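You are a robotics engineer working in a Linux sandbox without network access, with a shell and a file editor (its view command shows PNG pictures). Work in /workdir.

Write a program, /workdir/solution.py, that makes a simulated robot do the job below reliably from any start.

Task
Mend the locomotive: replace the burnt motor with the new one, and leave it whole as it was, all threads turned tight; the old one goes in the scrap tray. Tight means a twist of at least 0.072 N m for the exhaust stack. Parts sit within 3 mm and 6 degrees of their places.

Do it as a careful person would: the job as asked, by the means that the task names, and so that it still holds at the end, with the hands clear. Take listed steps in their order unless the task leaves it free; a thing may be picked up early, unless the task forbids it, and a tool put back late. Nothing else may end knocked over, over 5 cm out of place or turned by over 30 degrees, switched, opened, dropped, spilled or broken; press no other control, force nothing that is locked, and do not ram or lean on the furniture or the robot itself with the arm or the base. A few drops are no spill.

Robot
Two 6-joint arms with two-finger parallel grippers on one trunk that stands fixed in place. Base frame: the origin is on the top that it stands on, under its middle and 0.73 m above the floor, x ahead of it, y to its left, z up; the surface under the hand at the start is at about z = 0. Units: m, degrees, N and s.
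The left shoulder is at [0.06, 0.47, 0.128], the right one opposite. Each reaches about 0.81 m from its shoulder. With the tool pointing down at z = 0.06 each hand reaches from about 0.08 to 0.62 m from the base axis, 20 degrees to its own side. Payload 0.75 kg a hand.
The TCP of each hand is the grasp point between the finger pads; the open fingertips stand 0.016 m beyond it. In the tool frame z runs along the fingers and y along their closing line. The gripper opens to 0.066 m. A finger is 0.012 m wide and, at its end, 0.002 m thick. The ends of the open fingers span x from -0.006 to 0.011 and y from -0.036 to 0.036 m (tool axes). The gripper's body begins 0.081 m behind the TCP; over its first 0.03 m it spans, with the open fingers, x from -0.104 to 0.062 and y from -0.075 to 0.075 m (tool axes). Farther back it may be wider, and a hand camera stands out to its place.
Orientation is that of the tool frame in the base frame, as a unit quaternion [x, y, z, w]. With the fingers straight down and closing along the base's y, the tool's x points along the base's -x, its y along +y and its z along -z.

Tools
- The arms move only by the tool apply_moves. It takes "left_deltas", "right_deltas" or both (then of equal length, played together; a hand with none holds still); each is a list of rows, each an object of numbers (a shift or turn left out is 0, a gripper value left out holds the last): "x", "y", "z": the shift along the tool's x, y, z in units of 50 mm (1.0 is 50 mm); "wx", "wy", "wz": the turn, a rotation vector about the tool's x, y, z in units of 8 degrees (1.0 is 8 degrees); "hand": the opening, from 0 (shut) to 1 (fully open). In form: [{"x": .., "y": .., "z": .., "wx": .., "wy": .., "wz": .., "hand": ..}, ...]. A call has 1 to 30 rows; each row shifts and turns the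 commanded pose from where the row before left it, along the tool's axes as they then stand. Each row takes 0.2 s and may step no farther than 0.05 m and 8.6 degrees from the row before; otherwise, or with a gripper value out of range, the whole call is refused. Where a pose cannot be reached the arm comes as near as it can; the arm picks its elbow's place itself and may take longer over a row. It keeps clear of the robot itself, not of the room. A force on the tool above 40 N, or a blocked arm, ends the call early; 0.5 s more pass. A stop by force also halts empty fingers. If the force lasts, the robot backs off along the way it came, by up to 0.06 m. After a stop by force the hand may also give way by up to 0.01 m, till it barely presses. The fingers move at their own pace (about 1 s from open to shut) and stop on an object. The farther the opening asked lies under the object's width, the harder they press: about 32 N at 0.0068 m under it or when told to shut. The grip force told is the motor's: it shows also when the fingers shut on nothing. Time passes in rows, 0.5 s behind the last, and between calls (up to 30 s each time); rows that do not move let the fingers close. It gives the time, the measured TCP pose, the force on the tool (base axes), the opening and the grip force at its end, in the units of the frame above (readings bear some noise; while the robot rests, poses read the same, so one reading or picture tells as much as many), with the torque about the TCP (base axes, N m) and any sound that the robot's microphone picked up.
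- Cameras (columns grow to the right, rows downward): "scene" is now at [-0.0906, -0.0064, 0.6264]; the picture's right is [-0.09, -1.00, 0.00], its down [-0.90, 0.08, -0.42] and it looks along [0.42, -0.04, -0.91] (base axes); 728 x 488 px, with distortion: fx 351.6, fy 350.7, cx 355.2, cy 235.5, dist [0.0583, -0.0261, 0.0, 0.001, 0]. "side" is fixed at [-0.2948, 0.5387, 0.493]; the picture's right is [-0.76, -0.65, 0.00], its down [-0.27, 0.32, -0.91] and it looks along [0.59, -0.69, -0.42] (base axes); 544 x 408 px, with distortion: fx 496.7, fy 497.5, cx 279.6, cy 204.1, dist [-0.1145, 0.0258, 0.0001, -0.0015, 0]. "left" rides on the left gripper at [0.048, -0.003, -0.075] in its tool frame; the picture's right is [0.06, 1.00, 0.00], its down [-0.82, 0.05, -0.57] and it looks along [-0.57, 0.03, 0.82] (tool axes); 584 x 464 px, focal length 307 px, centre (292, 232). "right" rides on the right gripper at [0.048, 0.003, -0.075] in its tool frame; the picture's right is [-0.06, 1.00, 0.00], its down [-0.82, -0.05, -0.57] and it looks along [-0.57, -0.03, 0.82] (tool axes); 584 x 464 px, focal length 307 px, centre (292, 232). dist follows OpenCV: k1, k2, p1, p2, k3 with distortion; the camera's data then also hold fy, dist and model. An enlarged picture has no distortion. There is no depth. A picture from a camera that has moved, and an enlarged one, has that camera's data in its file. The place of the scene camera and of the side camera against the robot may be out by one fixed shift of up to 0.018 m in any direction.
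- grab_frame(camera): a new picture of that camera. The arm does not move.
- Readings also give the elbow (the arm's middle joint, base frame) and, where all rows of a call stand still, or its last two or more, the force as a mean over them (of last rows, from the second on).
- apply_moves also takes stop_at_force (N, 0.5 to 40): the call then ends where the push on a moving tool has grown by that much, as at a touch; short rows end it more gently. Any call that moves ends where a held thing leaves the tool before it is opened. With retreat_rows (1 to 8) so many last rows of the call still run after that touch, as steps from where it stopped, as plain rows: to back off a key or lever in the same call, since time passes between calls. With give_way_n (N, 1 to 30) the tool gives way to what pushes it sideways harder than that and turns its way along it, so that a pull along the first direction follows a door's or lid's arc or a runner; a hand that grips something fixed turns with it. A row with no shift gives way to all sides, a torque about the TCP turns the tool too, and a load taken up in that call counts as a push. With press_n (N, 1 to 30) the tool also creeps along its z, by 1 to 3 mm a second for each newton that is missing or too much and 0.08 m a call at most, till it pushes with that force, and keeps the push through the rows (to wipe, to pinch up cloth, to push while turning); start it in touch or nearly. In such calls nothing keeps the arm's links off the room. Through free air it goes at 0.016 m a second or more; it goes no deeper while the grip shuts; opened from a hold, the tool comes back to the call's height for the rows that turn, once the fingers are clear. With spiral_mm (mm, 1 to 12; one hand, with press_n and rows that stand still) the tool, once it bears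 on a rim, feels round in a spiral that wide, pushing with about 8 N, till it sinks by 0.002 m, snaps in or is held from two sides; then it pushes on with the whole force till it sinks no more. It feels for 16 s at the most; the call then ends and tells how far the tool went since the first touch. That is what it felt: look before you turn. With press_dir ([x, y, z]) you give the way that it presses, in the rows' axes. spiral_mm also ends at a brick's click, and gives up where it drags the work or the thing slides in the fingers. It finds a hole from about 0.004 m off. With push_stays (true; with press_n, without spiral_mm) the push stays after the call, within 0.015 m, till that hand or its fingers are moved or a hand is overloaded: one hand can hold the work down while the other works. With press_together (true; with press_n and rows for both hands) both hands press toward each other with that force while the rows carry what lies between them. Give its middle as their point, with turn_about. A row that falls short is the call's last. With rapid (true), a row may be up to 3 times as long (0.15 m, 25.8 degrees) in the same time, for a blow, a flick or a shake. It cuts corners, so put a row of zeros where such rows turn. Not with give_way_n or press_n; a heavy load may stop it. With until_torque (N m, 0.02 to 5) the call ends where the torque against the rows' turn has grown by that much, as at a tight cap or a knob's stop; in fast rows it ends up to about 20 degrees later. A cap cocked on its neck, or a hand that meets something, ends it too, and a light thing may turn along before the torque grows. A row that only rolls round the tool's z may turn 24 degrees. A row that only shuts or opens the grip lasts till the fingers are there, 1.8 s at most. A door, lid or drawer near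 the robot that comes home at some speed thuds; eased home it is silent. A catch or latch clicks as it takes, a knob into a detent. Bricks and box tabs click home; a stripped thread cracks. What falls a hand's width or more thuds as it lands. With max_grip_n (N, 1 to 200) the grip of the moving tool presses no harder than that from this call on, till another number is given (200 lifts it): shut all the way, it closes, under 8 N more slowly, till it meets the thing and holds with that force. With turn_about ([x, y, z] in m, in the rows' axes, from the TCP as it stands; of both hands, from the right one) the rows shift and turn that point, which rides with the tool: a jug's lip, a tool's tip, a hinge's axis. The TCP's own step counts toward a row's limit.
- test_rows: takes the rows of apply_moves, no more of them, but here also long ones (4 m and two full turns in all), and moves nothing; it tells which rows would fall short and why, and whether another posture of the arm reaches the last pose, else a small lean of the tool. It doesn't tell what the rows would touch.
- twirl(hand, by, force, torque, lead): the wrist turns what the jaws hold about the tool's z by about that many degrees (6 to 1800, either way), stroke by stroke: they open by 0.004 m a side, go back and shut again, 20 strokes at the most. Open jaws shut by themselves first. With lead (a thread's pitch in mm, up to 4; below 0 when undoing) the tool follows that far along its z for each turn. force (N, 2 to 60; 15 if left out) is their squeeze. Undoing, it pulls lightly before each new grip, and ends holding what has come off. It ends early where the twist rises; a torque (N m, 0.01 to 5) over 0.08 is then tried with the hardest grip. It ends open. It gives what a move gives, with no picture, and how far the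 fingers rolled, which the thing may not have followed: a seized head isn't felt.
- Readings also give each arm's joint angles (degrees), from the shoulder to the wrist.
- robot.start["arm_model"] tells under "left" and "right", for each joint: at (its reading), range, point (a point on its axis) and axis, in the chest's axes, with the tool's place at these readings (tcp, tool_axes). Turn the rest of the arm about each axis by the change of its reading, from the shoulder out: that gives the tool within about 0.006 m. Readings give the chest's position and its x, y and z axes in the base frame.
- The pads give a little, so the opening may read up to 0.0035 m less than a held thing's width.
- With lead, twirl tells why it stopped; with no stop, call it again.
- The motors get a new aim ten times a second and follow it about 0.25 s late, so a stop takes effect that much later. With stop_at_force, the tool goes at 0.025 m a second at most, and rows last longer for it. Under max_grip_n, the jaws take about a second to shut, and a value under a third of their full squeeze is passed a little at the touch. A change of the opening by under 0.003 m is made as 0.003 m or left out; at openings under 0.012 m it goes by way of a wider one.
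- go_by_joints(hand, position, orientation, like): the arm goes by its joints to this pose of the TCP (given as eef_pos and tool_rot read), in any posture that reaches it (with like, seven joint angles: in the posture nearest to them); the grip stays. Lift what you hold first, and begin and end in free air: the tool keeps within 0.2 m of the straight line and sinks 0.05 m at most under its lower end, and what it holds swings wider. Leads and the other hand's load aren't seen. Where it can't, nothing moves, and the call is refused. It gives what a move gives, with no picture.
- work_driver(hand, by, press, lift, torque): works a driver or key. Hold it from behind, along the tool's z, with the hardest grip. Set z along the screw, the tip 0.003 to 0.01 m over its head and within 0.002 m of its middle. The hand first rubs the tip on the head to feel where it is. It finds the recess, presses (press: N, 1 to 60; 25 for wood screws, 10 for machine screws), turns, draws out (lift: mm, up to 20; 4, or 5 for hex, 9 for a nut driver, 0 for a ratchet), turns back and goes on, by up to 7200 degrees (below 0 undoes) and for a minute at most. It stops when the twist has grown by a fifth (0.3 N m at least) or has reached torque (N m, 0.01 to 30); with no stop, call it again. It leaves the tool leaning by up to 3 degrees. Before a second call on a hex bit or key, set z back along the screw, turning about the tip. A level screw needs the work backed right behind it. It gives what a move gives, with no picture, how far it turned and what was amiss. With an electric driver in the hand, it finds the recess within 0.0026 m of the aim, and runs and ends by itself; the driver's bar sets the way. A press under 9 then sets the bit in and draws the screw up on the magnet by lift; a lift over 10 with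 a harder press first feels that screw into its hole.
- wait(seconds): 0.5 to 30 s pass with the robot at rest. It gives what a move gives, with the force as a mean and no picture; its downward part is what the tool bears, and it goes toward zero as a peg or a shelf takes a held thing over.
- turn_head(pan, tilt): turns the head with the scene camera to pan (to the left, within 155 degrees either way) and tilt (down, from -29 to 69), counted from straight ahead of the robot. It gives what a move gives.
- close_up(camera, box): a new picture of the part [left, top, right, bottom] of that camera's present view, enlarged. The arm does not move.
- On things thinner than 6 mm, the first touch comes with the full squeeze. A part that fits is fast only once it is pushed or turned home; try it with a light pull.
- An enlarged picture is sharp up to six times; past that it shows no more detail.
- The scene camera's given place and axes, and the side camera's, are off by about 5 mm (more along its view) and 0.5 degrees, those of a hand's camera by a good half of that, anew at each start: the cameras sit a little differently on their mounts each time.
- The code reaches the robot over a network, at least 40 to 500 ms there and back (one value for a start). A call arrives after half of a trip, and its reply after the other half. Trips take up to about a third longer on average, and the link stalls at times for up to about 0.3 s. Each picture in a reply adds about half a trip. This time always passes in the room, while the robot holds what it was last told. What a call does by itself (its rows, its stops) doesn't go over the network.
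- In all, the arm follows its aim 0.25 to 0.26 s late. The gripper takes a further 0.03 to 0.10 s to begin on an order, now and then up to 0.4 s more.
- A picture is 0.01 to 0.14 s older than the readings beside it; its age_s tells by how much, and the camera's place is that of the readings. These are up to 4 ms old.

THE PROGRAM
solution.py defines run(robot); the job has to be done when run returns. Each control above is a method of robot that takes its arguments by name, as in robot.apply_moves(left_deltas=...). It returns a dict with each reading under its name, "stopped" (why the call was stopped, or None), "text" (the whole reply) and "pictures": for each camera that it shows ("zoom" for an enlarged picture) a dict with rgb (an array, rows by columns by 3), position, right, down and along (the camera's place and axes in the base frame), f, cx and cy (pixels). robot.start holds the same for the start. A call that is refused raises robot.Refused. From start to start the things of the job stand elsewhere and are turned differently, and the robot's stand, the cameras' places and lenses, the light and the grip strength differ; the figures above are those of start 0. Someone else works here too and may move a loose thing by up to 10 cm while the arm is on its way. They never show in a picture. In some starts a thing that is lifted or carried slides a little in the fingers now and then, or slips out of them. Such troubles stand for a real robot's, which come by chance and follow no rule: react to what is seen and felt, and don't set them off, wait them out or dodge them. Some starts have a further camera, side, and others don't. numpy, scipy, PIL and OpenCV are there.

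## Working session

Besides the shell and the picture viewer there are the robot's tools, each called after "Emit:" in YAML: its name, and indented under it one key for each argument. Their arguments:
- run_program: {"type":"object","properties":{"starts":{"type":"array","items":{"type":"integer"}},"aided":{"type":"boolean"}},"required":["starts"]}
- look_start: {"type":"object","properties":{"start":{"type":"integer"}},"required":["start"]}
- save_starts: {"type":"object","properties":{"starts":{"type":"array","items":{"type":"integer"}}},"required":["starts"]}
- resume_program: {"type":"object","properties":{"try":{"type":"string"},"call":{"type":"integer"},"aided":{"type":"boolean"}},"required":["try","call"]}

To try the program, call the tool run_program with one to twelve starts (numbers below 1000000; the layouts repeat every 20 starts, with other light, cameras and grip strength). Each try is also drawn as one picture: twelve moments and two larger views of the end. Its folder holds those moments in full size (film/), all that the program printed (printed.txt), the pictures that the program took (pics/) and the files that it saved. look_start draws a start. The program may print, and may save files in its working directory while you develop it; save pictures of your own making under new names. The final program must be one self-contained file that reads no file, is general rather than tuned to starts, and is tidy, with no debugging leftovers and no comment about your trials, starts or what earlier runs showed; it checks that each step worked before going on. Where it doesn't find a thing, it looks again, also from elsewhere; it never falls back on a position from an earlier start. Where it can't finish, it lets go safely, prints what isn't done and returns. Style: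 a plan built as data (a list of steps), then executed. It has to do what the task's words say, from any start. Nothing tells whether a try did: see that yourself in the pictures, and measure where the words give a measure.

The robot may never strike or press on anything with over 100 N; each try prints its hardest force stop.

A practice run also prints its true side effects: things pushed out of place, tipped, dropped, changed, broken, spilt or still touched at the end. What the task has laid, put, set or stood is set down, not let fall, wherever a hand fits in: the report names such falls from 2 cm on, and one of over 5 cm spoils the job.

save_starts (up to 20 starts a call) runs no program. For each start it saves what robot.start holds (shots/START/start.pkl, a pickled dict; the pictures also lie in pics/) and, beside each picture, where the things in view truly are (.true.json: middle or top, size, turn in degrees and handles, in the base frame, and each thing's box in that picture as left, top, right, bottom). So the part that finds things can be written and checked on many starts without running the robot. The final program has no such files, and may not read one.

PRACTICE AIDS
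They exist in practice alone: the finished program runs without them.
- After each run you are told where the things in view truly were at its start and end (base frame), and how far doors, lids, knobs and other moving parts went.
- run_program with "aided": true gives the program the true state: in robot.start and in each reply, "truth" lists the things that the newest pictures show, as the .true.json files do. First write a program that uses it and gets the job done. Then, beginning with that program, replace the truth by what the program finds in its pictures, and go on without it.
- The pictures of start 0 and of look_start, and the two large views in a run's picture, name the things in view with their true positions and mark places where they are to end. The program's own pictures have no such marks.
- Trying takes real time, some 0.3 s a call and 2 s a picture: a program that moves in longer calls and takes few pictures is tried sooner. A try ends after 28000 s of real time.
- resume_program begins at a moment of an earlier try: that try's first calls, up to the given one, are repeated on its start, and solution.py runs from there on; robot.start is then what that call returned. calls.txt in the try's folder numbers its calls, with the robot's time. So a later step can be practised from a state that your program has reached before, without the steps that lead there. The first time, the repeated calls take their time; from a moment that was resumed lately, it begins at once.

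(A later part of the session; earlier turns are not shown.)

Emit:
run_program:
  starts: [60,61,62,63,64,66,67,69,70,74,76,78]
  aided: true

```text
start 60: the program ran to its end; ended at 1722 s after 648 calls; force stops 0; side effects: none; picture: runs/046_start60/film.png
truly, at the start (base frame, m): diesel locomotive middle [0.217, -0.034, 0.056], turned -66.0 degrees; new motor middle [0.206, 0.227, 0.017], turned -90.0 degrees; engine bonnet middle [0.228, -0.058, 0.065], turned -66.0 degrees; exhaust stack middle [0.245, -0.096, 0.11], turned -66.0 degrees; scrap tray top [0.258, -0.271, 0.004], turned -107.0 degrees; locomotive leaflet middle [0.469, -0.071, 0.133], turned -86.0 degrees; scrap tray middle [0.258, -0.271, 0.013], turned -107.0 degrees; motor rest middle [0.206, 0.22, 0.005], turned -90.0 degrees
truly, at the end (base frame, m): diesel locomotive middle [0.219, -0.035, 0.056], turned -66.0 degrees; new motor middle [0.225, -0.049, 0.049], turned -66.0 degrees; engine bonnet middle [0.23, -0.059, 0.065], turned -66.0 degrees; exhaust stack middle [0.247, -0.097, 0.11], turned 106.0 degrees; burnt motor middle [0.257, -0.273, 0.015], turned -107.0 degrees; scrap tray top [0.258, -0.271, 0.004], turned -107.0 degrees; scrap tray middle [0.258, -0.271, 0.013], turned -107.0 degrees; motor rest middle [0.206, 0.22, 0.005], turned -90.0 degrees; locomotive leaflet middle [0.469, -0.071, 0.133], turned -86.0 degrees
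Trying to fit the new motor: the right hand was stopped: the held thing left the tool.
Trying to fit the new motor: the fingers did not close on the new motor.
Trying to fit the new motor: the right hand was stopped: stopped in row 8 (right hand): the held thing left the tool; the commanded pose is now the measured one.
Trying to screw the exhaust stack on tight: the right hand was stopped: the held thing left the tool.
DONE

start 61: the program ran to its end; ended at 1659 s after 740 calls; force stops 0; side effects: none; picture: runs/046_start61/film.png
truly, at the start (base frame, m): diesel locomotive middle [0.16, -0.055, 0.056], turned -84.0 degrees; new motor middle [0.256, 0.227, 0.017], turned -90.0 degrees; engine bonnet middle [0.163, -0.081, 0.065], turned -84.0 degrees; exhaust stack middle [0.167, -0.123, 0.11], turned -84.0 degrees; scrap tray top [0.254, -0.305, 0.004], turned -88.0 degrees; scrap tray middle [0.254, -0.305, 0.013], turned -88.0 degrees; motor rest middle [0.256, 0.22, 0.005], turned -90.0 degrees; locomotive leaflet middle [0.56, -0.139, 0.133], turned -85.0 degrees
truly, at the end (base frame, m): diesel locomotive middle [0.162, -0.059, 0.056], turned -84.0 degrees; new motor middle [0.164, -0.074, 0.049], turned -84.0 degrees; engine bonnet middle [0.165, -0.085, 0.065], turned -84.0 degrees; exhaust stack middle [0.169, -0.126, 0.11], turned 69.0 degrees; burnt motor middle [0.252, -0.306, 0.015], turned -88.0 degrees; scrap tray top [0.254, -0.305, 0.004], turned -88.0 degrees; scrap tray middle [0.254, -0.305, 0.013], turned -88.0 degrees; motor rest middle [0.256, 0.22, 0.005], turned -90.0 degrees; locomotive leaflet middle [0.56, -0.139, 0.133], turned -85.0 degrees
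Trying to put the burnt motor in the scrap tray: the right hand was stopped: the held thing left the tool.
Trying to put the burnt motor in the scrap tray: the fingers did not close on the burnt motor.
Trying to fit the new motor: the right hand was stopped: the held thing left the tool.
Trying to fit the new motor: the new motor has slid in the fingers.
Trying to fit the new motor: the new motor has slid in the fingers.
Trying to screw the exhaust stack on tight: the exhaust stack has slid in the fingers.
DONE

start 62: the program ran to its end; ended at 1291 s after 572 calls; force stops 1, the hardest at 40 N; side effects: none; picture: runs/046_start62/film.png
truly, at the start (base frame, m): diesel locomotive middle [0.181, -0.067, 0.056], turned -70.0 degrees; new motor middle [0.106, 0.227, 0.017], turned -90.0 degrees; engine bonnet middle [0.19, -0.091, 0.065], turned -70.0 degrees; exhaust stack middle [0.204, -0.131, 0.11], turned -70.0 degrees; scrap tray top [0.155, -0.291, 0.004], turned -91.0 degrees; scrap tray middle [0.155, -0.291, 0.013], turned -91.0 degrees; locomotive leaflet middle [0.426, -0.097, 0.133], turned -89.0 degrees
truly, at the end (base frame, m): diesel locomotive middle [0.183, -0.068, 0.056], turned -73.0 degrees; new motor middle [0.188, -0.083, 0.049], turned -73.0 degrees; engine bonnet middle [0.191, -0.093, 0.065], turned -73.0 degrees; exhaust stack middle [0.204, -0.133, 0.11], turned 97.0 degrees; burnt motor middle [0.154, -0.296, 0.015], turned -91.0 degrees; scrap tray top [0.155, -0.291, 0.004], turned -91.0 degrees; scrap tray middle [0.155, -0.291, 0.013], turned -91.0 degrees; motor rest middle [0.106, 0.22, 0.005], turned -90.0 degrees; locomotive leaflet middle [0.426, -0.097, 0.133], turned -89.0 degrees
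Trying to fit the new motor: the right hand was stopped: the held thing left the tool.
Trying to fit the new motor: the right hand was stopped: stopped in row 15 (right hand): the force on the tool passed its limit at 40 N (the readings are from after the stop) (hand on the robot's body); the commanded pose is now the measured one.
Trying to fit the battery pack: the right hand was stopped: the held thing left the tool.
Trying to fit the battery pack: the fingers did not close on the battery pack.
DONE

start 63: the program ran to its end; ended at 1394 s after 549 calls; force stops 0; side effects: none; picture: runs/046_start63/film.png
truly, at the start (base frame, m): diesel locomotive middle [0.248, -0.037, 0.056], turned -116.0 degrees; new motor middle [0.306, 0.227, 0.017], turned -90.0 degrees; engine bonnet middle [0.237, -0.06, 0.065], turned -116.0 degrees; exhaust stack middle [0.218, -0.098, 0.11], turned -116.0 degrees; scrap tray top [0.362, -0.283, 0.004], turned -84.0 degrees; scrap tray middle [0.362, -0.283, 0.013], turned -84.0 degrees; motor rest middle [0.306, 0.22, 0.005], turned -90.0 degrees; locomotive leaflet middle [0.611, -0.073, 0.133], turned -93.0 degrees
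truly, at the end (base frame, m): diesel locomotive middle [0.247, -0.041, 0.056], turned -116.0 degrees; new motor middle [0.241, -0.054, 0.049], turned -116.0 degrees; engine bonnet middle [0.235, -0.064, 0.065], turned -116.0 degrees; exhaust stack middle [0.217, -0.102, 0.11], turned -4.0 degrees; burnt motor middle [0.361, -0.283, 0.015], turned -85.0 degrees; scrap tray top [0.363, -0.283, 0.004], turned -84.0 degrees; scrap tray middle [0.363, -0.283, 0.013], turned -84.0 degrees; motor rest middle [0.306, 0.22, 0.005], turned -90.0 degrees
Trying to press the motor clip home: the motor clip is not where it was.
Trying to press the motor clip home: the right hand was stopped: the held thing left the tool.
Trying to fit the battery pack: the right hand was stopped: the held thing left the tool.
DONE

start 64: the program ran to its end; ended at 1456 s after 592 calls; force stops 0; side effects: none; picture: runs/046_start64/film.png
truly, at the start (base frame, m): diesel locomotive middle [0.243, -0.087, 0.056], turned -43.0 degrees; new motor middle [0.306, 0.227, 0.017], turned -90.0 degrees; engine bonnet middle [0.262, -0.105, 0.065], turned -43.0 degrees; exhaust stack middle [0.293, -0.133, 0.11], turned -43.0 degrees; scrap tray top [0.289, -0.313, 0.004], turned -64.0 degrees; scrap tray middle [0.289, -0.313, 0.013], turned -64.0 degrees; motor rest middle [0.306, 0.22, 0.005], turned -90.0 degrees
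truly, at the end (base frame, m): diesel locomotive middle [0.243, -0.089, 0.056], turned -45.0 degrees; new motor middle [0.253, -0.1, 0.049], turned -45.0 degrees; engine bonnet middle [0.262, -0.108, 0.065], turned -46.0 degrees; exhaust stack middle [0.291, -0.138, 0.11], turned 166.0 degrees; burnt motor middle [0.286, -0.312, 0.015], turned -64.0 degrees; scrap tray top [0.289, -0.313, 0.004], turned -64.0 degrees; scrap tray middle [0.289, -0.313, 0.013], turned -64.0 degrees; motor rest middle [0.306, 0.22, 0.005], turned -90.0 degrees
Trying to fit the new motor: the right hand was stopped: the held thing left the tool.
Trying to press the motor clip home: the right hand was stopped: the held thing left the tool.
DONE

start 66: the program ran to its end; ended at 1575 s after 682 calls; force stops 0; side effects: none; picture: runs/046_start66/film.png
truly, at the start (base frame, m): diesel locomotive middle [0.223, -0.054, 0.056], turned -74.0 degrees; new motor middle [0.306, 0.227, 0.017], turned -90.0 degrees; engine bonnet middle [0.23, -0.079, 0.065], turned -74.0 degrees; exhaust stack middle [0.242, -0.119, 0.11], turned -74.0 degrees; scrap tray top [0.326, -0.33, 0.004], turned -109.0 degrees; scrap tray middle [0.326, -0.33, 0.013], turned -109.0 degrees; locomotive leaflet middle [0.557, -0.099, 0.133], turned -85.0 degrees; motor rest middle [0.306, 0.22, 0.005], turned -90.0 degrees
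truly, at the end (base frame, m): diesel locomotive middle [0.227, -0.057, 0.056], turned -78.0 degrees; new motor middle [0.231, -0.071, 0.049], turned -78.0 degrees; engine bonnet middle [0.233, -0.082, 0.065], turned -78.0 degrees; exhaust stack middle [0.242, -0.123, 0.11], turned 104.0 degrees; burnt motor middle [0.323, -0.329, 0.015], turned -109.0 degrees; scrap tray top [0.327, -0.329, 0.004], turned -109.0 degrees; scrap tray middle [0.327, -0.329, 0.013], turned -109.0 degrees; motor rest middle [0.306, 0.22, 0.005], turned -90.0 degrees; locomotive leaflet middle [0.557, -0.099, 0.133], turned -85.0 degrees
Trying to fit the battery pack: the right hand was stopped: the held thing left the tool.
Trying to screw the exhaust stack on tight: the right hand was stopped: the held thing left the tool.
Trying to screw the exhaust stack on tight: the exhaust stack has slid in the fingers.
DONE

start 67: the program ran to its end; ended at 2210 s after 708 calls; force stops 0; side effects: none; picture: runs/046_start67/film.png
truly, at the start (base frame, m): diesel locomotive middle [0.221, -0.056, 0.056], turned -119.0 degrees; new motor middle [0.206, 0.227, 0.017], turned -90.0 degrees; engine bonnet middle [0.208, -0.079, 0.065], turned -119.0 degrees; exhaust stack middle [0.188, -0.116, 0.11], turned -119.0 degrees; scrap tray top [0.259, -0.351, 0.004], turned -89.0 degrees; locomotive leaflet middle [0.483, -0.008, 0.133], turned -92.0 degrees; motor rest middle [0.206, 0.22, 0.005], turned -90.0 degrees; scrap tray middle [0.259, -0.351, 0.013], turned -89.0 degrees
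truly, at the end (base frame, m): diesel locomotive middle [0.221, -0.057, 0.056], turned -118.0 degrees; new motor middle [0.215, -0.07, 0.049], turned -118.0 degrees; engine bonnet middle [0.208, -0.08, 0.065], turned -118.0 degrees; exhaust stack middle [0.188, -0.117, 0.11], turned 10.0 degrees; burnt motor middle [0.251, -0.347, 0.015], turned -89.0 degrees; scrap tray top [0.259, -0.351, 0.004], turned -89.0 degrees; scrap tray middle [0.259, -0.351, 0.013], turned -89.0 degrees; motor rest middle [0.206, 0.22, 0.005], turned -90.0 degrees
Trying to pull off the motor clip: the right hand was stopped: the held thing left the tool.
Trying to press the motor clip home: the right hand was stopped: the held thing left the tool.
Trying to press the motor clip home: the right hand was stopped: right hand out of reach, approached as far as the arm can: row 12 (row 12: the arm would meet the robot's body; short by 0.007 m and 6.0 degrees).
Trying to press the motor clip home: the right hand was stopped: right hand out of reach, approached as far as the arm can: row 11 (row 11: the arm would meet the robot's body; short by 0.025 m and 0.0 degrees).
Trying to press the motor clip home: the right hand was stopped: right hand out of reach, approached as far as the arm can: row 10 (row 10: the arm would meet the robot's body; short by 0.005 m and 5.0 degrees).
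DONE

start 69: the program ran to its end; ended at 1402 s after 601 calls; force stops 0; side effects: none; picture: runs/046_start69/film.png
truly, at the start (base frame, m): diesel locomotive middle [0.188, -0.085, 0.056], turned -98.0 degrees; new motor middle [0.256, 0.227, 0.017], turned -90.0 degrees; engine bonnet middle [0.185, -0.111, 0.065], turned -98.0 degrees; exhaust stack middle [0.179, -0.152, 0.11], turned -98.0 degrees; scrap tray top [0.274, -0.328, 0.004], turned -113.0 degrees; motor rest middle [0.256, 0.22, 0.005], turned -90.0 degrees; scrap tray middle [0.274, -0.328, 0.013], turned -113.0 degrees; locomotive leaflet middle [0.496, -0.15, 0.133], turned -94.0 degrees
truly, at the end (base frame, m): diesel locomotive middle [0.188, -0.089, 0.056], turned -100.0 degrees; new motor middle [0.185, -0.104, 0.049], turned -100.0 degrees; engine bonnet middle [0.183, -0.115, 0.065], turned -100.0 degrees; exhaust stack middle [0.177, -0.156, 0.11], turned 108.0 degrees; burnt motor middle [0.27, -0.327, 0.015], turned -114.0 degrees; scrap tray top [0.274, -0.328, 0.004], turned -113.0 degrees; scrap tray middle [0.274, -0.328, 0.013], turned -113.0 degrees; motor rest middle [0.256, 0.22, 0.005], turned -90.0 degrees; locomotive leaflet middle [0.496, -0.15, 0.133], turned -94.0 degrees
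Trying to lift off the bonnet: the right hand was stopped: the held thing left the tool.
Trying to screw the exhaust stack on tight: the right hand was stopped: the held thing left the tool.
solution.py:1459: UserWarning: Gimbal lock detected. Setting third angle to zero since it is not possible to uniquely determine all angles.
  best = max(best, self.study(name, lead), key=first)
DONE

start 70: the program ran to its end; ended at 431 s after 212 calls; force stops 0; side effects: none; picture: runs/046_start70/film.png
truly, at the start (base frame, m): diesel locomotive middle [0.333, -0.081, 0.056], turned -126.0 degrees; new motor middle [0.306, 0.227, 0.017], turned -90.0 degrees; engine bonnet middle [0.318, -0.102, 0.065], turned -126.0 degrees; exhaust stack middle [0.293, -0.136, 0.11], turned -126.0 degrees; scrap tray top [0.278, -0.302, 0.004], turned -125.0 degrees; scrap tray middle [0.278, -0.302, 0.013], turned -125.0 degrees; motor rest middle [0.306, 0.22, 0.005], turned -90.0 degrees; locomotive leaflet middle [0.597, 0.02, 0.133], turned -88.0 degrees
truly, at the end (base frame, m): diesel locomotive middle [0.333, -0.083, 0.056], turned -127.0 degrees; new motor middle [0.306, 0.227, 0.017], turned -90.0 degrees; battery pack middle [0.211, -0.045, 0.008], turned -121.0 degrees; engine bonnet middle [0.402, -0.181, 0.027], turned -121.0 degrees; motor clip middle [0.121, -0.103, 0.015], turned -121.0 degrees; exhaust stack middle [0.178, -0.18, 0.018], turned 164.0 degrees; burnt motor middle [0.275, -0.304, 0.015], turned -125.0 degrees; scrap tray top [0.278, -0.301, 0.004], turned -125.0 degrees; scrap tray middle [0.278, -0.301, 0.013], turned -125.0 degrees; motor rest middle [0.306, 0.22, 0.005], turned -90.0 degrees; locomotive leaflet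 middle [0.597, 0.02, 0.133], turned -88.0 degrees
Trying to fit the new motor: the right hand cannot get over the new motor.
Trying to fit the new motor: the right hand cannot get over the new motor.
Trying to fit the new motor: the right hand cannot get over the new motor.
Trying to fit the new motor: the right hand cannot get over the new motor.
Trying to fit the new motor: the right hand cannot get over the new motor.
Trying to fit the new motor: the right hand cannot get over the new motor.
Trying to fit the new motor: the right hand cannot get over the new motor.
Trying to fit the new motor: the right hand cannot get over the new motor.
GAVE UP at fit the new motor

start 74: the program ran to its end; ended at 1778 s after 687 calls; force stops 0; side effects: none; picture: runs/046_start74/film.png
truly, at the start (base frame, m): diesel locomotive middle [0.22, 0.0, 0.056], turned -156.0 degrees; new motor middle [0.306, 0.227, 0.017], turned -90.0 degrees; engine bonnet middle [0.197, -0.011, 0.065], turned -156.0 degrees; exhaust stack middle [0.158, -0.028, 0.11], turned -156.0 degrees; scrap tray top [0.301, -0.278, 0.004], turned -85.0 degrees; motor rest middle [0.306, 0.22, 0.005], turned -90.0 degrees; scrap tray middle [0.301, -0.278, 0.013], turned -85.0 degrees; locomotive leaflet middle [0.573, -0.08, 0.133], turned -99.0 degrees
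truly, at the end (base frame, m): diesel locomotive middle [0.217, 0.0, 0.056], turned -156.0 degrees; new motor middle [0.204, -0.006, 0.049], turned -157.0 degrees; engine bonnet middle [0.194, -0.011, 0.065], turned -157.0 degrees; exhaust stack middle [0.155, -0.028, 0.11], turned -72.0 degrees; burnt motor middle [0.293, -0.273, 0.015], turned -85.0 degrees; scrap tray top [0.3, -0.277, 0.004], turned -85.0 degrees; scrap tray middle [0.3, -0.277, 0.013], turned -85.0 degrees; motor rest middle [0.306, 0.22, 0.005], turned -90.0 degrees
Trying to put the burnt motor in the scrap tray: the right hand was stopped: the held thing left the tool.
Trying to fit the new motor: the right hand was stopped: the held thing left the tool.
Trying to fit the battery pack: the battery pack is not where it was.
DONE

start 76: the program ran to its end; ended at 1174 s after 517 calls; force stops 1, the hardest at 40 N; side effects: none; picture: runs/046_start76/film.png
truly, at the start (base frame, m): diesel locomotive middle [0.287, -0.037, 0.056], turned -122.0 degrees; new motor middle [0.206, 0.227, 0.017], turned -90.0 degrees; engine bonnet middle [0.273, -0.058, 0.065], turned -122.0 degrees; exhaust stack middle [0.25, -0.094, 0.11], turned -122.0 degrees; scrap tray top [0.213, -0.328, 0.004], turned -110.0 degrees; locomotive leaflet middle [0.506, 0.027, 0.133], turned -93.0 degrees; scrap tray middle [0.213, -0.328, 0.013], turned -110.0 degrees; motor rest middle [0.206, 0.22, 0.005], turned -90.0 degrees
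truly, at the end (base frame, m): diesel locomotive middle [0.285, -0.039, 0.056], turned -123.0 degrees; new motor middle [0.277, -0.052, 0.049], turned -123.0 degrees; engine bonnet middle [0.271, -0.061, 0.065], turned -122.0 degrees; exhaust stack middle [0.248, -0.096, 0.11], turned 1.0 degrees; burnt motor middle [0.21, -0.329, 0.015], turned -109.0 degrees; scrap tray top [0.213, -0.328, 0.004], turned -110.0 degrees; scrap tray middle [0.213, -0.328, 0.013], turned -110.0 degrees; motor rest middle [0.206, 0.22, 0.005], turned -90.0 degrees
Trying to lift out the battery pack: the right hand was stopped: the held thing left the tool.
Trying to fit the battery pack: the right hand was stopped: the held thing left the tool.
Trying to fit the bonnet: the right hand was stopped: stopped in row 10 (right hand): the force on the tool passed its limit at 40 N (the readings are from after the stop); the commanded pose is now the measured one.
DONE

start 78: the program ran to its end; ended at 1307 s after 530 calls; force stops 0; side effects: none; picture: runs/046_start78/film.png
truly, at the start (base frame, m): diesel locomotive middle [0.261, -0.096, 0.056], turned -38.0 degrees; new motor middle [0.306, 0.227, 0.017], turned -90.0 degrees; engine bonnet middle [0.281, -0.112, 0.065], turned -38.0 degrees; exhaust stack middle [0.315, -0.138, 0.11], turned -38.0 degrees; scrap tray top [0.345, -0.348, 0.004], turned -107.0 degrees; motor rest middle [0.306, 0.22, 0.005], turned -90.0 degrees; scrap tray middle [0.345, -0.348, 0.013], turned -107.0 degrees
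truly, at the end (base frame, m): diesel locomotive middle [0.262, -0.097, 0.056], turned -38.0 degrees; new motor middle [0.274, -0.105, 0.049], turned -38.0 degrees; engine bonnet middle [0.283, -0.113, 0.065], turned -38.0 degrees; exhaust stack middle [0.316, -0.139, 0.11], turned 164.0 degrees; burnt motor middle [0.342, -0.346, 0.015], turned -107.0 degrees; scrap tray top [0.345, -0.348, 0.004], turned -107.0 degrees; scrap tray middle [0.345, -0.348, 0.013], turned -107.0 degrees; motor rest middle [0.306, 0.22, 0.005], turned -90.0 degrees
Trying to pull off the motor clip: the right hand was stopped: the held thing left the tool.
Trying to press the motor clip home: the right hand was stopped: the held thing left the tool.
DONE
```

```bash
cd /workdir/runs; sed -n 1,40p 046_start70/log.txt | cut -c1-200; grep -n "STEP 7" -A14 046_start70/log.txt | cut -c1-200; grep -l "choose new motor right" 0*/log.txt | wc -l; for f in 0[34]*/log.txt; do awk -v f=$f '/STEP 1 /{s=1} /STEP 2 /{s=0} s&&/choose new motor/{print f,$5; exit}' $f; done | grep -v left
```

```text
[0] === STEP 0 find the things sim 0.0 real 0 pics 0
[3]    L001 s locomot s=0.82 c=0.74 v=9.2 d=[ 345.6  -79.     3.6    0.1    0.  -125.9] T[333 -81  56]y-126t0
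[3]    L002 s tray s=0.87 c=0.83 v=7.5 d=[ 292.2 -301.     1.9    0.2    0.2 -124.1] T[ 278 -302   13]y-125t0
[3]    L003 s rest s=0.58 c=0.63 v=3.7 d=[  7.  -10.    0.2  -0.   -0.    2.8] T[306 220   5]y-90t0
[3]   search right new motor
[5]    L004 s motor s=0.24 c=0.77 v=4.6 BAD d=[  72.9    6.6    0.3    0.     0.1 -170.7] T[306 227  17]y-90t0
[5] === STEP 1 put the new motor within reach sim 7.1 real 26 pics 3
[5]   choose new motor right NO GRIP
[5] === STEP 2 unscrew the exhaust stack sim 7.1 real 33 pics 3
[6]    L005 l fingers s=1.00 c=1.00 v=1.4 d=[ 0.1  1.6 -1.2 -0.   0.1 -0.3] 
[6]   find right locomotive
[8]    L006 l locomot s=0.96 c=0.87 v=3.5 d=[23.4 14.  -7.4  3.8 -3.4 -0.3] T[333 -81  56]y-126t0
[10]    L007 l locomot s=0.96 c=0.85 v=3.7 d=[ 0.7 -1.4 -1.9 -0.3 -0.4  0.2] T[333 -81  56]y-126t0
[12]    L008 l locomot s=0.96 c=0.82 v=3.6 d=[ 1.8  2.1  0.2  0.1  0.  -0.3] T[333 -81  56]y-126t0
[12]    calib 0.51 [ 337.7  -73.4    0.     0.     0.  -126.2] [-0.  -0.1 -0.3  3.5 -3.1  0.  -0.1 -0.3  0.   0. ] [ 48.    1.3 -74.3 -35.3   0.1  93.7]
[14]    L009 l locomot s=0.94 c=0.92 v=5.5 d=[-0.3 -2.1 -0.1 -0.2  0.1 -0. ] T[333 -81  56]y-126t0
[14]    calib 0.51 [ 336.2  -73.8    0.     0.     0.  -125.7] [ 0.  -0.2 -0.2  3.6 -2.8 -0.5 -0.  -0.2 -0.4 -0.1] [ 48.2   1.2 -74.  -35.6   0.2  93.7]
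[16]    L010 l locomot s=0.95 c=0.65 v=6.4 d=[ 0.2  1.   0.3 -0.  -0.1 -0. ] T[333 -81  56]y-126t0
[16]    calib 0.49 [ 336.2  -73.4    0.     0.     0.  -125.1] [-0.   0.  -0.3  3.7 -2.8 -1.1 -0.3 -0.2  0.   0.1] [ 48.1   1.3 -74.  -35.7   0.1  93.7]
[18]    L011 l locomot s=0.96 c=0.84 v=5.2 d=[-0.3  0.   0.8 -0.4 -0.1  0.1] T[333 -81  56]y-126t0
[18]    calib 0.51 [ 337.6  -72.9    0.     0.     0.  -125.2] [-0.   0.  -0.3  3.5 -2.9 -1.1 -0.1 -0.4 -0.3 -0.1] [ 47.6   1.2 -74.1 -35.5   0.2  93.7]
[18]   find right locomotive
[20]    L012 l locomot s=0.96 c=0.84 v=3.9 d=[-0.4 -0.4 -0.1 -0.3  0.1  0. ] T[333 -81  56]y-126t0
[20]   reach_for right exhaust stack
[22]    L013 l locomot s=0.95 c=0.76 v=5.2 d=[ 0.7  0.5  0.  -0.  -0.2 -0.1] T[333 -81  56]y-126t0
[27]    settle 4 [-0.2  0.2 -1.7  0.1 -0.4 -0. ]
[29]    roll 150 False q6 149.7 Tq -0.03 Fz 1.5 [ 298.1 -126.8  115.4] T[ 293 -136  110]y-126t0
[32]    settle 3 [ 1.   0.6 -2.3 -0.3  0.4  0.8]
[33]    shut 0.0187 32.3
[34]    roll -150 False q6 -149.1 Tq -0.05 Fz 8.9 [ 299.4 -127.8  115.8] T[ 293 -136  111]y173t0
[36]    roll 150 False q6 149.6 Tq 0.02 Fz 0.2 [ 299.5 -128.8  114.2] T[ 293 -136  111]y173t0
[36]    settle 0 [-0.3  0.9 -0.2 -0.2  0.3 -0. ]
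[37]    shut 0.0187 32.1
[38]    roll -150 False q6 -149.1 Tq -0.1 Fz 4.4 [ 298.2 -128.2  115. ] T[ 293 -136  112]y111t0
[40]    roll 150 False q6 149.8 Tq 0.03 Fz -0.4 [ 299.7 -129.2  114.1] T[ 293 -136  112]y111t0
[41]    settle 1 [-0.5  0.3  0.8 -0.2  0.1  0.3]
[42]    shut 0.0187 32.1
[43]    roll -150 False q6 -149.1 Tq -0.04 Fz 5.8 [ 297.4 -128.9  114.7] T[ 292 -137  112]y48t0
[45]    roll 150 False q6 149.8 Tq 0.0 Fz 2.0 [ 299.2 -128.8  114.3] T[ 292 -137  112]y49t0
[45]    settle 0 [-0.3  0.5  1.4 -0.2 -0.1  0. ]
137:[177] === STEP 7 fit the new motor sim 372.5 real 572 pics 30
138-[177]   choose new motor right NO GRIP
139-[177]   find right new motor
140-[177] PRINT Trying to fit the new motor: the right hand cannot get over the new motor.
141-[177]   recover right
142-[180]   find right locomotive
143-[182]    L038 l locomot s=0.85 c=0.92 v=8.3 d=[-0.5 -0.5 -0.  -0.1  0.   0.1] T[333 -83  56]y-127t0
144-[182]   choose new motor right NO GRIP
145-[182]   find right new motor
146-[182] PRINT Trying to fit the new motor: the right hand cannot get over the new motor.
147-[182]   recover right
148-[185]   find right locomotive
149-[187]    L039 l locomot s=0.86 c=0.92 v=8.2 d=[ 0.1 -0.   0.2 -0.1  0.   0. ] T[333 -83  56]y-127t0
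150-[187]   choose new motor right NO GRIP
151-[187]   find right new motor
57
046_start70/log.txt right
```

```bash
cd /workdir/runs; n=$(grep -n STOPPED 046_start76/log.txt | grep "40 N" | head -1 | cut -d: -f1); sed -n "$((n-28)),$((n+25))p" 046_start76/log.txt | grep -v "stops so far: 1, the hardest at 40 N'\]" | cut -c1-220
```

```text
[360]    shut 0.0311 19.5
[361]   lift right
[363]    L092 l pack s=0.97 c=0.83 v=7.3 d=[-0.1  0.1 -0.2 -0.   0.2  0. ] T[  80 -139   40]y-119t0
[363]    L093 l pack s=0.97 c=0.83 v=7.3 d=[-0.1  0.1 -0.2 -0.   0.2  0. ] T[  80 -139   40]y-119t0
[363]   offer right
[365]    L094 l pack s=0.99 c=0.89 v=7.4 d=[-0.  -0.   0.2  0.   0.3  0. ] T[273 -56  98]y-123t1
[365]    L095 l pack s=0.99 c=0.89 v=7.4 d=[-0.  -0.   0.2  0.   0.3  0. ] T[273 -56  98]y-123t1
[365]    L096 l locomot s=0.84 c=0.88 v=3.3 d=[-0.   0.   0.1 -0.  -0.   0.1] T[286 -38  56]y-123t0
[367]    L097 l pack s=0.97 c=0.86 v=7.4 d=[-0.   0.  -0.   0.1  0.   0. ] T[273 -55  79]y-123t1
[367]    L098 l pack s=0.97 c=0.86 v=7.4 d=[-0.   0.  -0.   0.1  0.   0. ] T[273 -55  79]y-123t1
[367]    L099 l locomot s=0.90 c=0.90 v=3.1 d=[ 0.4 -0.1  0.1 -0.1 -0.1 -0.1] T[286 -38  56]y-123t0
[370]    settle 3 [-0.7 -0.1  0.8 -0.8  0.4  0.1]
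[378]    lower None 89.7/1 88.4/2 87.7/2 87.5/4 86.5/5 86.4/7 86.3/11
[379]    L100 l pack s=0.94 c=0.92 v=6.9 d=[-0.2  0.   0.1  0.1  0.9  0. ] T[274 -57  72]y-123t1
[379]    L101 l pack s=0.94 c=0.92 v=6.9 d=[-0.2  0.   0.1  0.1  0.9  0. ] T[274 -57  72]y-123t1
[379]    over_seat 0.0 [ 0.2  0.5 -0.3 -0.7  0.3 -0. ]
[379]   release right
[382]   confirm right battery pack
[384]    L102 l locomot s=0.83 c=0.91 v=7.0 d=[-0.3  0.2 -0.3  0.  -0.  -0.1] T[286 -38  56]y-123t0
[384]    L103 l pack s=0.95 c=0.96 v=7.6 d=[ 0.5 -0.1 -0.1 -0.   0.  -0.2] T[273 -57  72]y-123t0
[384]    L104 l pack s=0.95 c=0.96 v=7.6 d=[ 0.5 -0.1 -0.1 -0.1  0.  -0.2] T[273 -57  72]y-123t0
[384] === STEP 10 fit the bonnet sim 885.1 real 1483 pics 74
[384]   choose engine bonnet right w 56 pt [ 3. -0. 32.] tool down [-0.02 -0.01  1.  ] part down [-0.02  0.01 -1.  ] rest [-0. -0. -1.] usual
[384]   find right engine bonnet
[386]    L105 l bonnet s=0.93 c=0.98 v=2.8 d=[-0.9 -0.1 -0.5 -0.1 -0.   0. ] T[ 321 -193   27]y-120t0
[386]   choose engine bonnet right w 56 pt [ 3. -0. 32.] tool down [-0. -0.  1.] part down [-0.  0. -1.] rest [-0. -0. -1.] usual
[386]   reach_for right engine bonnet
[388]    L106 l bonnet s=0.90 c=0.99 v=1.8 d=[-0.8  0.4 -0.1 -0.1 -0.2 -0.1] T[ 321 -193   27]y-120t0
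[389] STOPPED apply_moves stopped in row 10 (right hand): the force on the tool passed its limit at 40 N (the readings are from after the stop); the commanded pose is now the measured one
[389] TEXT apply_moves ['stops so far: 1, the hardest at 40 N', 'stopped in row 10 (right hand): the force on the tool passed its limit at 40 N (the readings are from after the stop); the commanded pose is now the measur
[389] PRINT Trying to fit the bonnet: the right hand was stopped: stopped in row 10 (right hand): the force on the tool passed its limit at 40 N (the readings are from after the stop); the commanded pose is now the measu
[389]   recover right
[392]   find right locomotive
[394]    L107 l locomot s=0.82 c=0.91 v=10.1 d=[ 0.  -0.1  0.1  0.1  0.1  0. ] T[286 -38  56]y-123t0
[394]   confirm right battery pack
[396]    L108 l locomot s=0.86 c=0.90 v=7.1 d=[0.  0.1 0.1 0.  0.  0. ] T[286 -38  56]y-123t0
[396]    L109 l pack s=0.91 c=0.94 v=7.6 d=[ 0.6 -0.1  0.  -0.  -0.  -0.2] T[273 -57  72]y-123t0
[396]    L110 l pack s=0.91 c=0.94 v=7.6 d=[ 0.6 -0.1  0.1 -0.  -0.2 -0.2] T[273 -57  72]y-123t0
[396]   choose engine bonnet right w 56 pt [ 3. -0. 32.] tool down [-0. -0.  1.] part down [-0.  0. -1.] rest [-0. -0. -1.] usual
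[396]   find right engine bonnet
[398]    L111 l bonnet s=0.85 c=0.83 v=3.2 d=[ -7.8 -22.3   0.    0.3  -0.2  -0.1] T[ 306 -175   27]y-120t0
[400]    L112 l bonnet s=0.93 c=0.97 v=2.8 d=[ 0.5 -0.2 -0.  -0.3 -0.2  0.1] T[ 306 -175   27]y-120t0
[400]   choose engine bonnet right w 56 pt [ 3. -0. 32.] tool down [-0.   -0.01  1.  ] part down [-0.    0.01 -1.  ] rest [-0. -0. -1.] usual
[400]   reach_for right engine bonnet
[402]    L113 l bonnet s=0.91 c=0.99 v=1.8 d=[-0.5 -0.1  0.2 -0.  -0.2  0. ] T[ 306 -175   27]y-120t0
```

```bash
cd /workdir/runs; n=$(grep -n STOPPED 046_start62/log.txt | grep "40 N" | head -1 | cut -d: -f1); sed -n "$((n-22)),$((n+12))p" 046_start62/log.txt | grep -v "stops so far: 1, the hardest at 40 N'\]" | cut -c1-240; echo; n=$(grep -n "meet the robot" 046_start67/log.txt | head -1 | cut -d: -f1); sed -n "$((n-12)),$((n+45))p" 046_start67/log.txt | cut -c1-200
```

```text
[223]    L050 l motor s=0.78 c=0.48 v=4.8 d=[ 0.4  0.2  0.5 -0.2  0.2 -0.2] T[ 73 116  11]y0t0
[229]    settle 5 [ 0.1  0.1 -2.  -0.4  0.1 -0. ]
[230]    shut 0.027 19.0
[232] INJECTED new motor [100.2 112.8  12.4  -0.5   0.1  -0.2] w 0.0
[232] PRINT Trying to fit the new motor: the right hand was stopped: the held thing left the tool.
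[232]   recover right
[234]    shut 0.0 9.8
[236]   find right locomotive
[238]    L051 l locomot s=0.82 c=0.91 v=7.8 d=[-0.9 -0.7  0.  -0.1  0.2  0.1] T[183 -67  56]y-72t0
[238]   find right new motor
[238]   hunt right new motor
[244]   H01 study new motor lead [100.3 113.2   0. ] score 0.84 mid [ 92. 113.  11.] down [ 0.    0.01 -1.  ] T[ 73 115  11]y0t0 42s
[244]   choose new motor right w 28 pt [ 2. -0. 14.] tool down [ 0.   -0.01  1.  ] part down [ 0.    0.01 -1.  ] rest [-0. -0. -1.] usual
[244]   reach_for right new motor
[246]    L052 l motor s=0.91 c=0.51 v=4.9 d=[ 0.3 -0.5 -0.8 -0.9  0.2 -0.1] T[ 73 115  11]y0t0
[251]    settle 4 [-0.1  1.1  1.8 -0.4 -0.3  0.1]
[252]    shut 0.027 18.9
[253]   lift right
[255]    L053 l motor s=0.90 c=0.43 v=4.6 d=[ 0.3  0.1  2.   0.2 -0.   0.1] T[ 72 116  36]y0t2
[255]    L054 l motor s=0.90 c=0.43 v=4.5 d=[ 0.3  0.1  2.1  0.2 -0.   0. ] T[ 72 116  36]y0t2
[255]   park right
[255]   spot [ 350. -440.    0.    0.    0.  -30.]
[256] STOPPED apply_moves stopped in row 15 (right hand): the force on the tool passed its limit at 40 N (the readings are from after the stop) (hand on the robot's body); the commanded pose is now the measured one
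[256] TEXT apply_moves ['stops so far: 1, the hardest at 40 N', "stopped in row 15 (right hand): the force on the tool passed its limit at 40 N (the readings are from after the stop) (hand on the robot's body); the commanded pose is now the
[256] PRINT Trying to fit the new motor: the right hand was stopped: stopped in row 15 (right hand): the force on the tool passed its limit at 40 N (the readings are from after the stop) (hand on the robot's body); the commanded pose is now
[256]   recover right
[257]   park right
[257]   spot [ 350. -440.    0.    0.    0.  -30.]
[262]    lower None 24.8/11 24.8/15

[325]   find right locomotive
[327]    L075 l locomot s=0.72 c=0.82 v=9.1 d=[-0.  -0.3 -0.6 -0.1  0.2  0.3] T[220 -56  56]y-118t0
[327]   find right motor clip
[327]   hunt right motor clip
[334]   H03 study motor clip lead [  23.8 -247.2    0. ] score 0.00 mid [  46. -183.   45.] down [ 1.   -0.05  0.08] T[  54 -343   15]y2t180 33s
[336]   O04 T[  54 -343   15]y2t180
[338]   O05 T[  54 -343   15]y2t180
[341]   O06 T[  54 -343   15]y2t180
[341]   spots [  47. -339.    0.] [  52. -343.    0.] [  57. -165.   19.] [  50. -338.    0.] [  68. -162.   18.] [-73.  12.   0.] [  79. -150.   17.] [ 93. -82.   0.]
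[349]   H04 study motor clip lead [  47.  -338.7    0. ] score 0.78 mid [  45. -340.   17.] down [0.   0.01 1.  ] T[  54 -343   15]y2t180 61s
[349]   choose motor clip right w 45 pt [ 0.  0. 18.] tool down [ 0.74 -0.01  0.67] part down [0.   0.01 1.  ] rest [ 0.75  0.   -0.66] 
[349]   reach_for right motor clip
[350] TEXT apply_moves ["right hand out of reach, approached as far as the arm can: row 12 (row 12: the arm would meet the robot's body; short by 0.007 m and 6.0 degrees)"]
[350] PRINT Trying to press the motor clip home: the right hand was stopped: right hand out of reach, approached as far as the arm can: row 12 (row 12: the arm would meet the robot's body; short by 0.
[350]   recover right
[353]   find right locomotive
[356]    L076 l locomot s=0.74 c=0.83 v=9.0 d=[ 0.4  0.5 -0.1  0.2  0.2 -0.1] T[220 -56  56]y-118t0
[356]   find right motor clip
[356]   hunt right motor clip
[364]   H05 study motor clip lead [  44.7 -340.4   32.6] score 0.72 mid [  44. -340.   16.] down [-0.02 -0.    1.  ] T[  54 -343   15]y2t180 60s
[364]   choose motor clip right w 45 pt [0. 0. 9.] tool down [-0.66 -0.    0.75] part down [-0.02 -0.    1.  ] rest [ 0.75 -0.   -0.66] 
[364]   reach_for right motor clip
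[366] TEXT apply_moves ["right hand out of reach, approached as far as the arm can: row 11 (row 11: the arm would meet the robot's body; short by 0.025 m and 0.0 degrees)"]
[366] PRINT Trying to press the motor clip home: the right hand was stopped: right hand out of reach, approached as far as the arm can: row 11 (row 11: the arm would meet the robot's body; short by 0.
[366]   recover right
[369]   find right locomotive
[370] TEXT apply_moves ["right hand out of reach, approached as far as the arm can: row 1 (row 1: the arm would meet the robot's body; short by 0.003 m and 1.0 degrees)"]
[370]   find right motor clip
[370]   hunt right motor clip
[378]   H06 study motor clip lead [  44.  -339.5   31.7] score 0.72 mid [  44. -340.   17.] down [-0.   -0.01  1.  ] T[  54 -343   15]y2t180 58s
[378]   choose motor clip right w 45 pt [ 0.  0. 18.] tool down [ 0.74 -0.01  0.67] part down [0.   0.01 1.  ] rest [ 0.75  0.   -0.66] 
[378]   reach_for right motor clip
[379] TEXT apply_moves ["right hand out of reach, approached as far as the arm can: row 10 (row 10: the arm would meet the robot's body; short by 0.005 m and 5.0 degrees)"]
[379] PRINT Trying to press the motor clip home: the right hand was stopped: right hand out of reach, approached as far as the arm can: row 10 (row 10: the arm would meet the robot's body; short by 0.
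[379]   recover right
[382]   find right locomotive
[385]    L077 l locomot s=0.71 c=0.84 v=9.1 d=[-0.1 -0.1  0.1 -0.1  0.2  0.2] T[220 -56  56]y-118t0
[385]   find right motor clip
[385]   hunt right motor clip
[393]   H07 study motor clip lead [  44.2 -340.5   32.3] score 0.73 mid [  45. -340.   17.] down [ 0.   -0.01  1.  ] T[  54 -343   15]y2t180 51s
[393]   choose motor clip right w 20 pt [  0. -20.   8.] tool down [-0.63  0.    0.77] part down [-0.    0.01  1.  ] rest [-0.  1. -0.] 
[393]   reach_for right motor clip
[396]    L078 l clip s=0.68 c=0.85 v=4.0 d=[ 0.2  0.8 -0.7 -0.  -0.7  0. ] T[  54 -343   15]y2t180
[397]    settle 0 [-0.1 -0.2  0.  -0.  -0.2  0.2]
[398]    shut 0.0187 33.4
[399]   lift right
[401]    L079 l clip s=0.31 c=0.45 v=3.4 BAD d=[ 0.1  0.7  0.4  0.4 -0.   0.2] T[  55 -337   33]y1t150
[401]    L080 l clip s=0.73 c=0.84 v=3.4 d=[ 0.1 -0.8 15.2 25.1  0.1  0.2] T[  55 -337   33]y1t150
[401]    NOT well held [ -13.4    2.8   43.7 -115.1   -0.1  -89.8]
[401]   park right
[401]   spot [  50. -260.    0.    0.    0.   90.]
[410]    lower None 65.2/2 62.7/0 60.9/1 59.1/2 58.1/2 57.9/10
[410]   release right
[413]   find right motor clip
[413]   hunt right motor clip
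[421]   H08 study motor clip lead [  65.2 -260.    22.5] score 0.71 mid [  20. -264.   17.] down [-0.03  0.01  1.  ] T[  26 -266   15]y91t180 53s
[421]   choose motor clip right w 20 pt [ 0. 20.  8.] tool down [ 0.74 -0.03  0.68] part down [ 0.03 -0.01  1.  ] rest [-0. -1. -0.] 
[421]   reach_for right motor clip
```

```bash
cd /workdir/runs; sed -n '/^25[4-8] /p' 046_start62/trace.txt | cut -c1-260; echo; sed -n '/^35[01] /p;/^36[5-7] /p;/^379 /p;/^39[4-7] /p;/^42[2-5] /p' 046_start67/trace.txt | cut -c1-260; echo; sed -n '/^38[7-9] /p;/^39[0] /p' 046_start76/trace.txt | cut -c1-260; ls 046_start70/pics | head
```

```text
254 apply 8 r 543.2 [ 87.7 103.7  46.3] F [1.4, 8.6, -1.9] T [0.03, -0.02, -0.02] w 0.027 19.4 q [ 86.2  55.1  35.9   3.   90.7 -98.9] aim [ 86.2  54.8  35.2   2.9  91.2 -98.9] new motor T[ 72 116  36]y0t2
256 apply 30 r 552.0 [89.3 12.1 95.8] F [-0.7, -12.9, -3.0] T [0.16, 0.0, -0.03] w 0.027 19.7 q [ 85.1  26.2  78.5   3.7  73.4 -90.1] aim [   5.5    1.3  128.9    2.2   52.8 -150.2] new motor T[75 26 86]y-10t6
257 wait 0 r 553.5 [89.1 12.4 95.9] F [1.3, -8.2, -0.6] T [-0.04, 0.01, -0.02] w 0.027 19.1 q [ 85.1  26.2  78.4   3.7  73.4 -90.2] aim [ 85.   26.2  78.5   3.7  73.4 -90.2] new motor T[74 26 86]y-10t6
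258 apply 30 r 563.6 [ 258.5 -230.8  134.4] F [6.0, 7.7, -0.7] T [0.17, -0.14, -0.01] w 0.027 20.1 q [  48.    -5.9  115.1    3.7   71.1 -119.4] aim [   5.5    1.3  128.9    2.2   52.8 -150.2] new motor T[ 253 -222  122]y-18t4

350 apply 19 r 1015.4 [  28.9 -324.7  104.9] F [0.8, 0.2, 3.5] T [-0.17, -0.09, -0.1] w 0.0571 0.1 q [133.2 -14.6 139.9 -22.6  87.6 152.7] aim [143.8  -6.6 149.  -27.5  76.4 158.1]  
351 wait 0 r 1017.2 [  29.  -324.6  104.7] F [-0.8, -0.2, 3.1] T [-0.07, -0.04, -0.1] w 0.0571 0.2 q [133.3 -14.6 140.  -22.8  87.5 152.7] aim [133.1 -14.5 139.9 -22.6  87.6 152.6]  
365 apply 30 r 1122.3 [  22.8 -323.5  114.5] F [-4.8, 6.1, -0.4] T [-0.07, -0.05, -0.03] w 0.0571 0.0 q [131.  -19.2 138.8 -20.   87.   12.4] aim [141.7 -10.9 148.3 -25.3  74.5 -26.7]  
366 apply 15 r 1125.3 [  26.1 -335.2  106.4] F [-0.3, 1.0, 2.8] T [-0.1, -0.12, -0.15] w 0.0571 0.1 q [141.8 -19.9 144.1 -25.3  86.8 -32.1] aim [141.7 -10.9 148.3 -25.3  74.5 -26.7]  
367 wait 0 r 1127.2 [  26.3 -335.4  106.1] F [-0.7, 0.6, 3.2] T [-0.1, -0.12, -0.13] w 0.0571 0.0 q [141.9 -19.9 144.1 -25.3  86.8 -32.1] aim [141.8 -19.9 144.1 -25.2  86.8 -32.1]  
379 apply 18 r 1217.5 [  26.1 -322.6   99.9] F [-1.9, 1.2, 4.4] T [-0.1, -0.14, -0.1] w 0.0571 0.0 q [132.1 -14.3 139.8 -21.7  85.8 151.9] aim [143.6  -6.6 148.7 -27.1  76.1 158.6]  
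394 apply 30 r 1317.4 [  41.6 -297.6   58.5] F [0.8, 1.2, 3.9] T [-0.2, 0.04, -0.01] w 0.0319 0.1 q [ 93.7   2.4 130.8   2.1  82.9   1.3] aim [ 93.4   1.8 130.8   2.2  82.8   1.5]  
395 apply 2 r 1318.7 [  42.7 -297.7   58.1] F [0.6, -2.1, -0.9] T [0.1, 0.1, 0.01] w 0.0319 0.1 q [ 93.7   2.5 130.8   1.8  82.8   1.6] aim [ 93.4   1.8 130.8   2.2  82.8   1.5]  
397 apply 11 r 1323.1 [  42.  -299.3   25.7] F [0.6, 0.1, 0.3] T [0.03, 0.01, -0.02] w 0.0319 0.1 q [ 93.4   7.4 132.9   2.3  75.8   1. ] aim [ 93.1   6.9 132.8   2.6  75.9   0.7]  
422 apply 17 r 1440.8 [  52.7 -250.9   65. ] F [-2.2, -2.5, 0.6] T [0.02, -0.12, -0.09] w 0.0317 0.1 q [  58.4   -1.   139.    39.2   73.6 -143.7] aim [  58.1   -1.6  138.8   39.7   73.9 -143.9]  
424 apply 12 r 1445.7 [  50.6 -254.    29.2] F [1.0, 0.7, -2.2] T [0.08, -0.09, -0.05] w 0.0317 0.1 q [  57.7    5.5  141.8   42.1   66.9 -152. ] aim [  57.6    4.7  141.9   42.8   67.1 -152.2]  
425 apply 1 r 1446.7 [  49.9 -254.3   28.9] F [2.5, 2.1, -1.7] T [-0.07, 0.16, 0.07] w 0.0317 0.2 q [  58.     5.5  141.8   41.9   66.9 -151.9] aim [  57.8    4.6  142.    42.8   67.1 -152.2]  

387 apply 8 r 895.3 [ 316.1 -189.1   77.7] F [-2.1, -1.7, -2.3] T [0.09, -0.21, 0.01] w 0.0659 0.1 q [ 46.2   9.5 107.6   3.1  61.7 -17.7] aim [ 46.9  10.3 107.7   1.6  61.2 -16.6]  
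389 apply 11 r 899.0 [ 325.1 -184.7   61.6] F [-0.6, 0.6, 4.3] T [-0.13, -0.01, 0.02] w 0.0659 0.3 q [ 46.2  11.2 108.7   2.2  56.5 -17.6] aim [ 47.   13.9 109.9   1.4  55.5 -16.3]  
390 wait 0 r 900.7 [ 325.2 -184.6   61.8] F [-1.0, 0.0, 2.1] T [-0.09, -0.08, 0.05] w 0.0659 0.1 q [ 46.1  11.2 108.7   2.2  56.5 -17.6] aim [ 46.1  11.3 108.7   2.3  56.5 -17.7]  
000_left.json
000_left.png
000_right.json
000_right.png
000_scene.json
000_scene.png
000_side.json
000_side.png
004_scene.json
004_scene.png
```

```bash
cd /workdir/dev; cat lv.py; python3 lv.py 046_start70 3 4
```

```text
"""view logged fits: lv.py run n n n"""
from bun import *
import sys
ims=[]
for n in sys.argv[2:]:
    v=undump(glob.glob(f'/workdir/runs/{sys.argv[1]}/L{int(n):03d}.pkl')[0]); d=v.d; m=Shape(*d['shape'])
    im=ov(v,[(m,d['fit'][0])],1.1 if v.size[0]<600 else 0.9,0.7); cv2.putText(im,f"{n} {d['name_']} {d['fit'][1]:.2f} {d['fit'][2]:.2f}",(5,20),0,0.6,(255,255,255),2); ims.append(im)
grid(ims,min(3,len(ims)))
```

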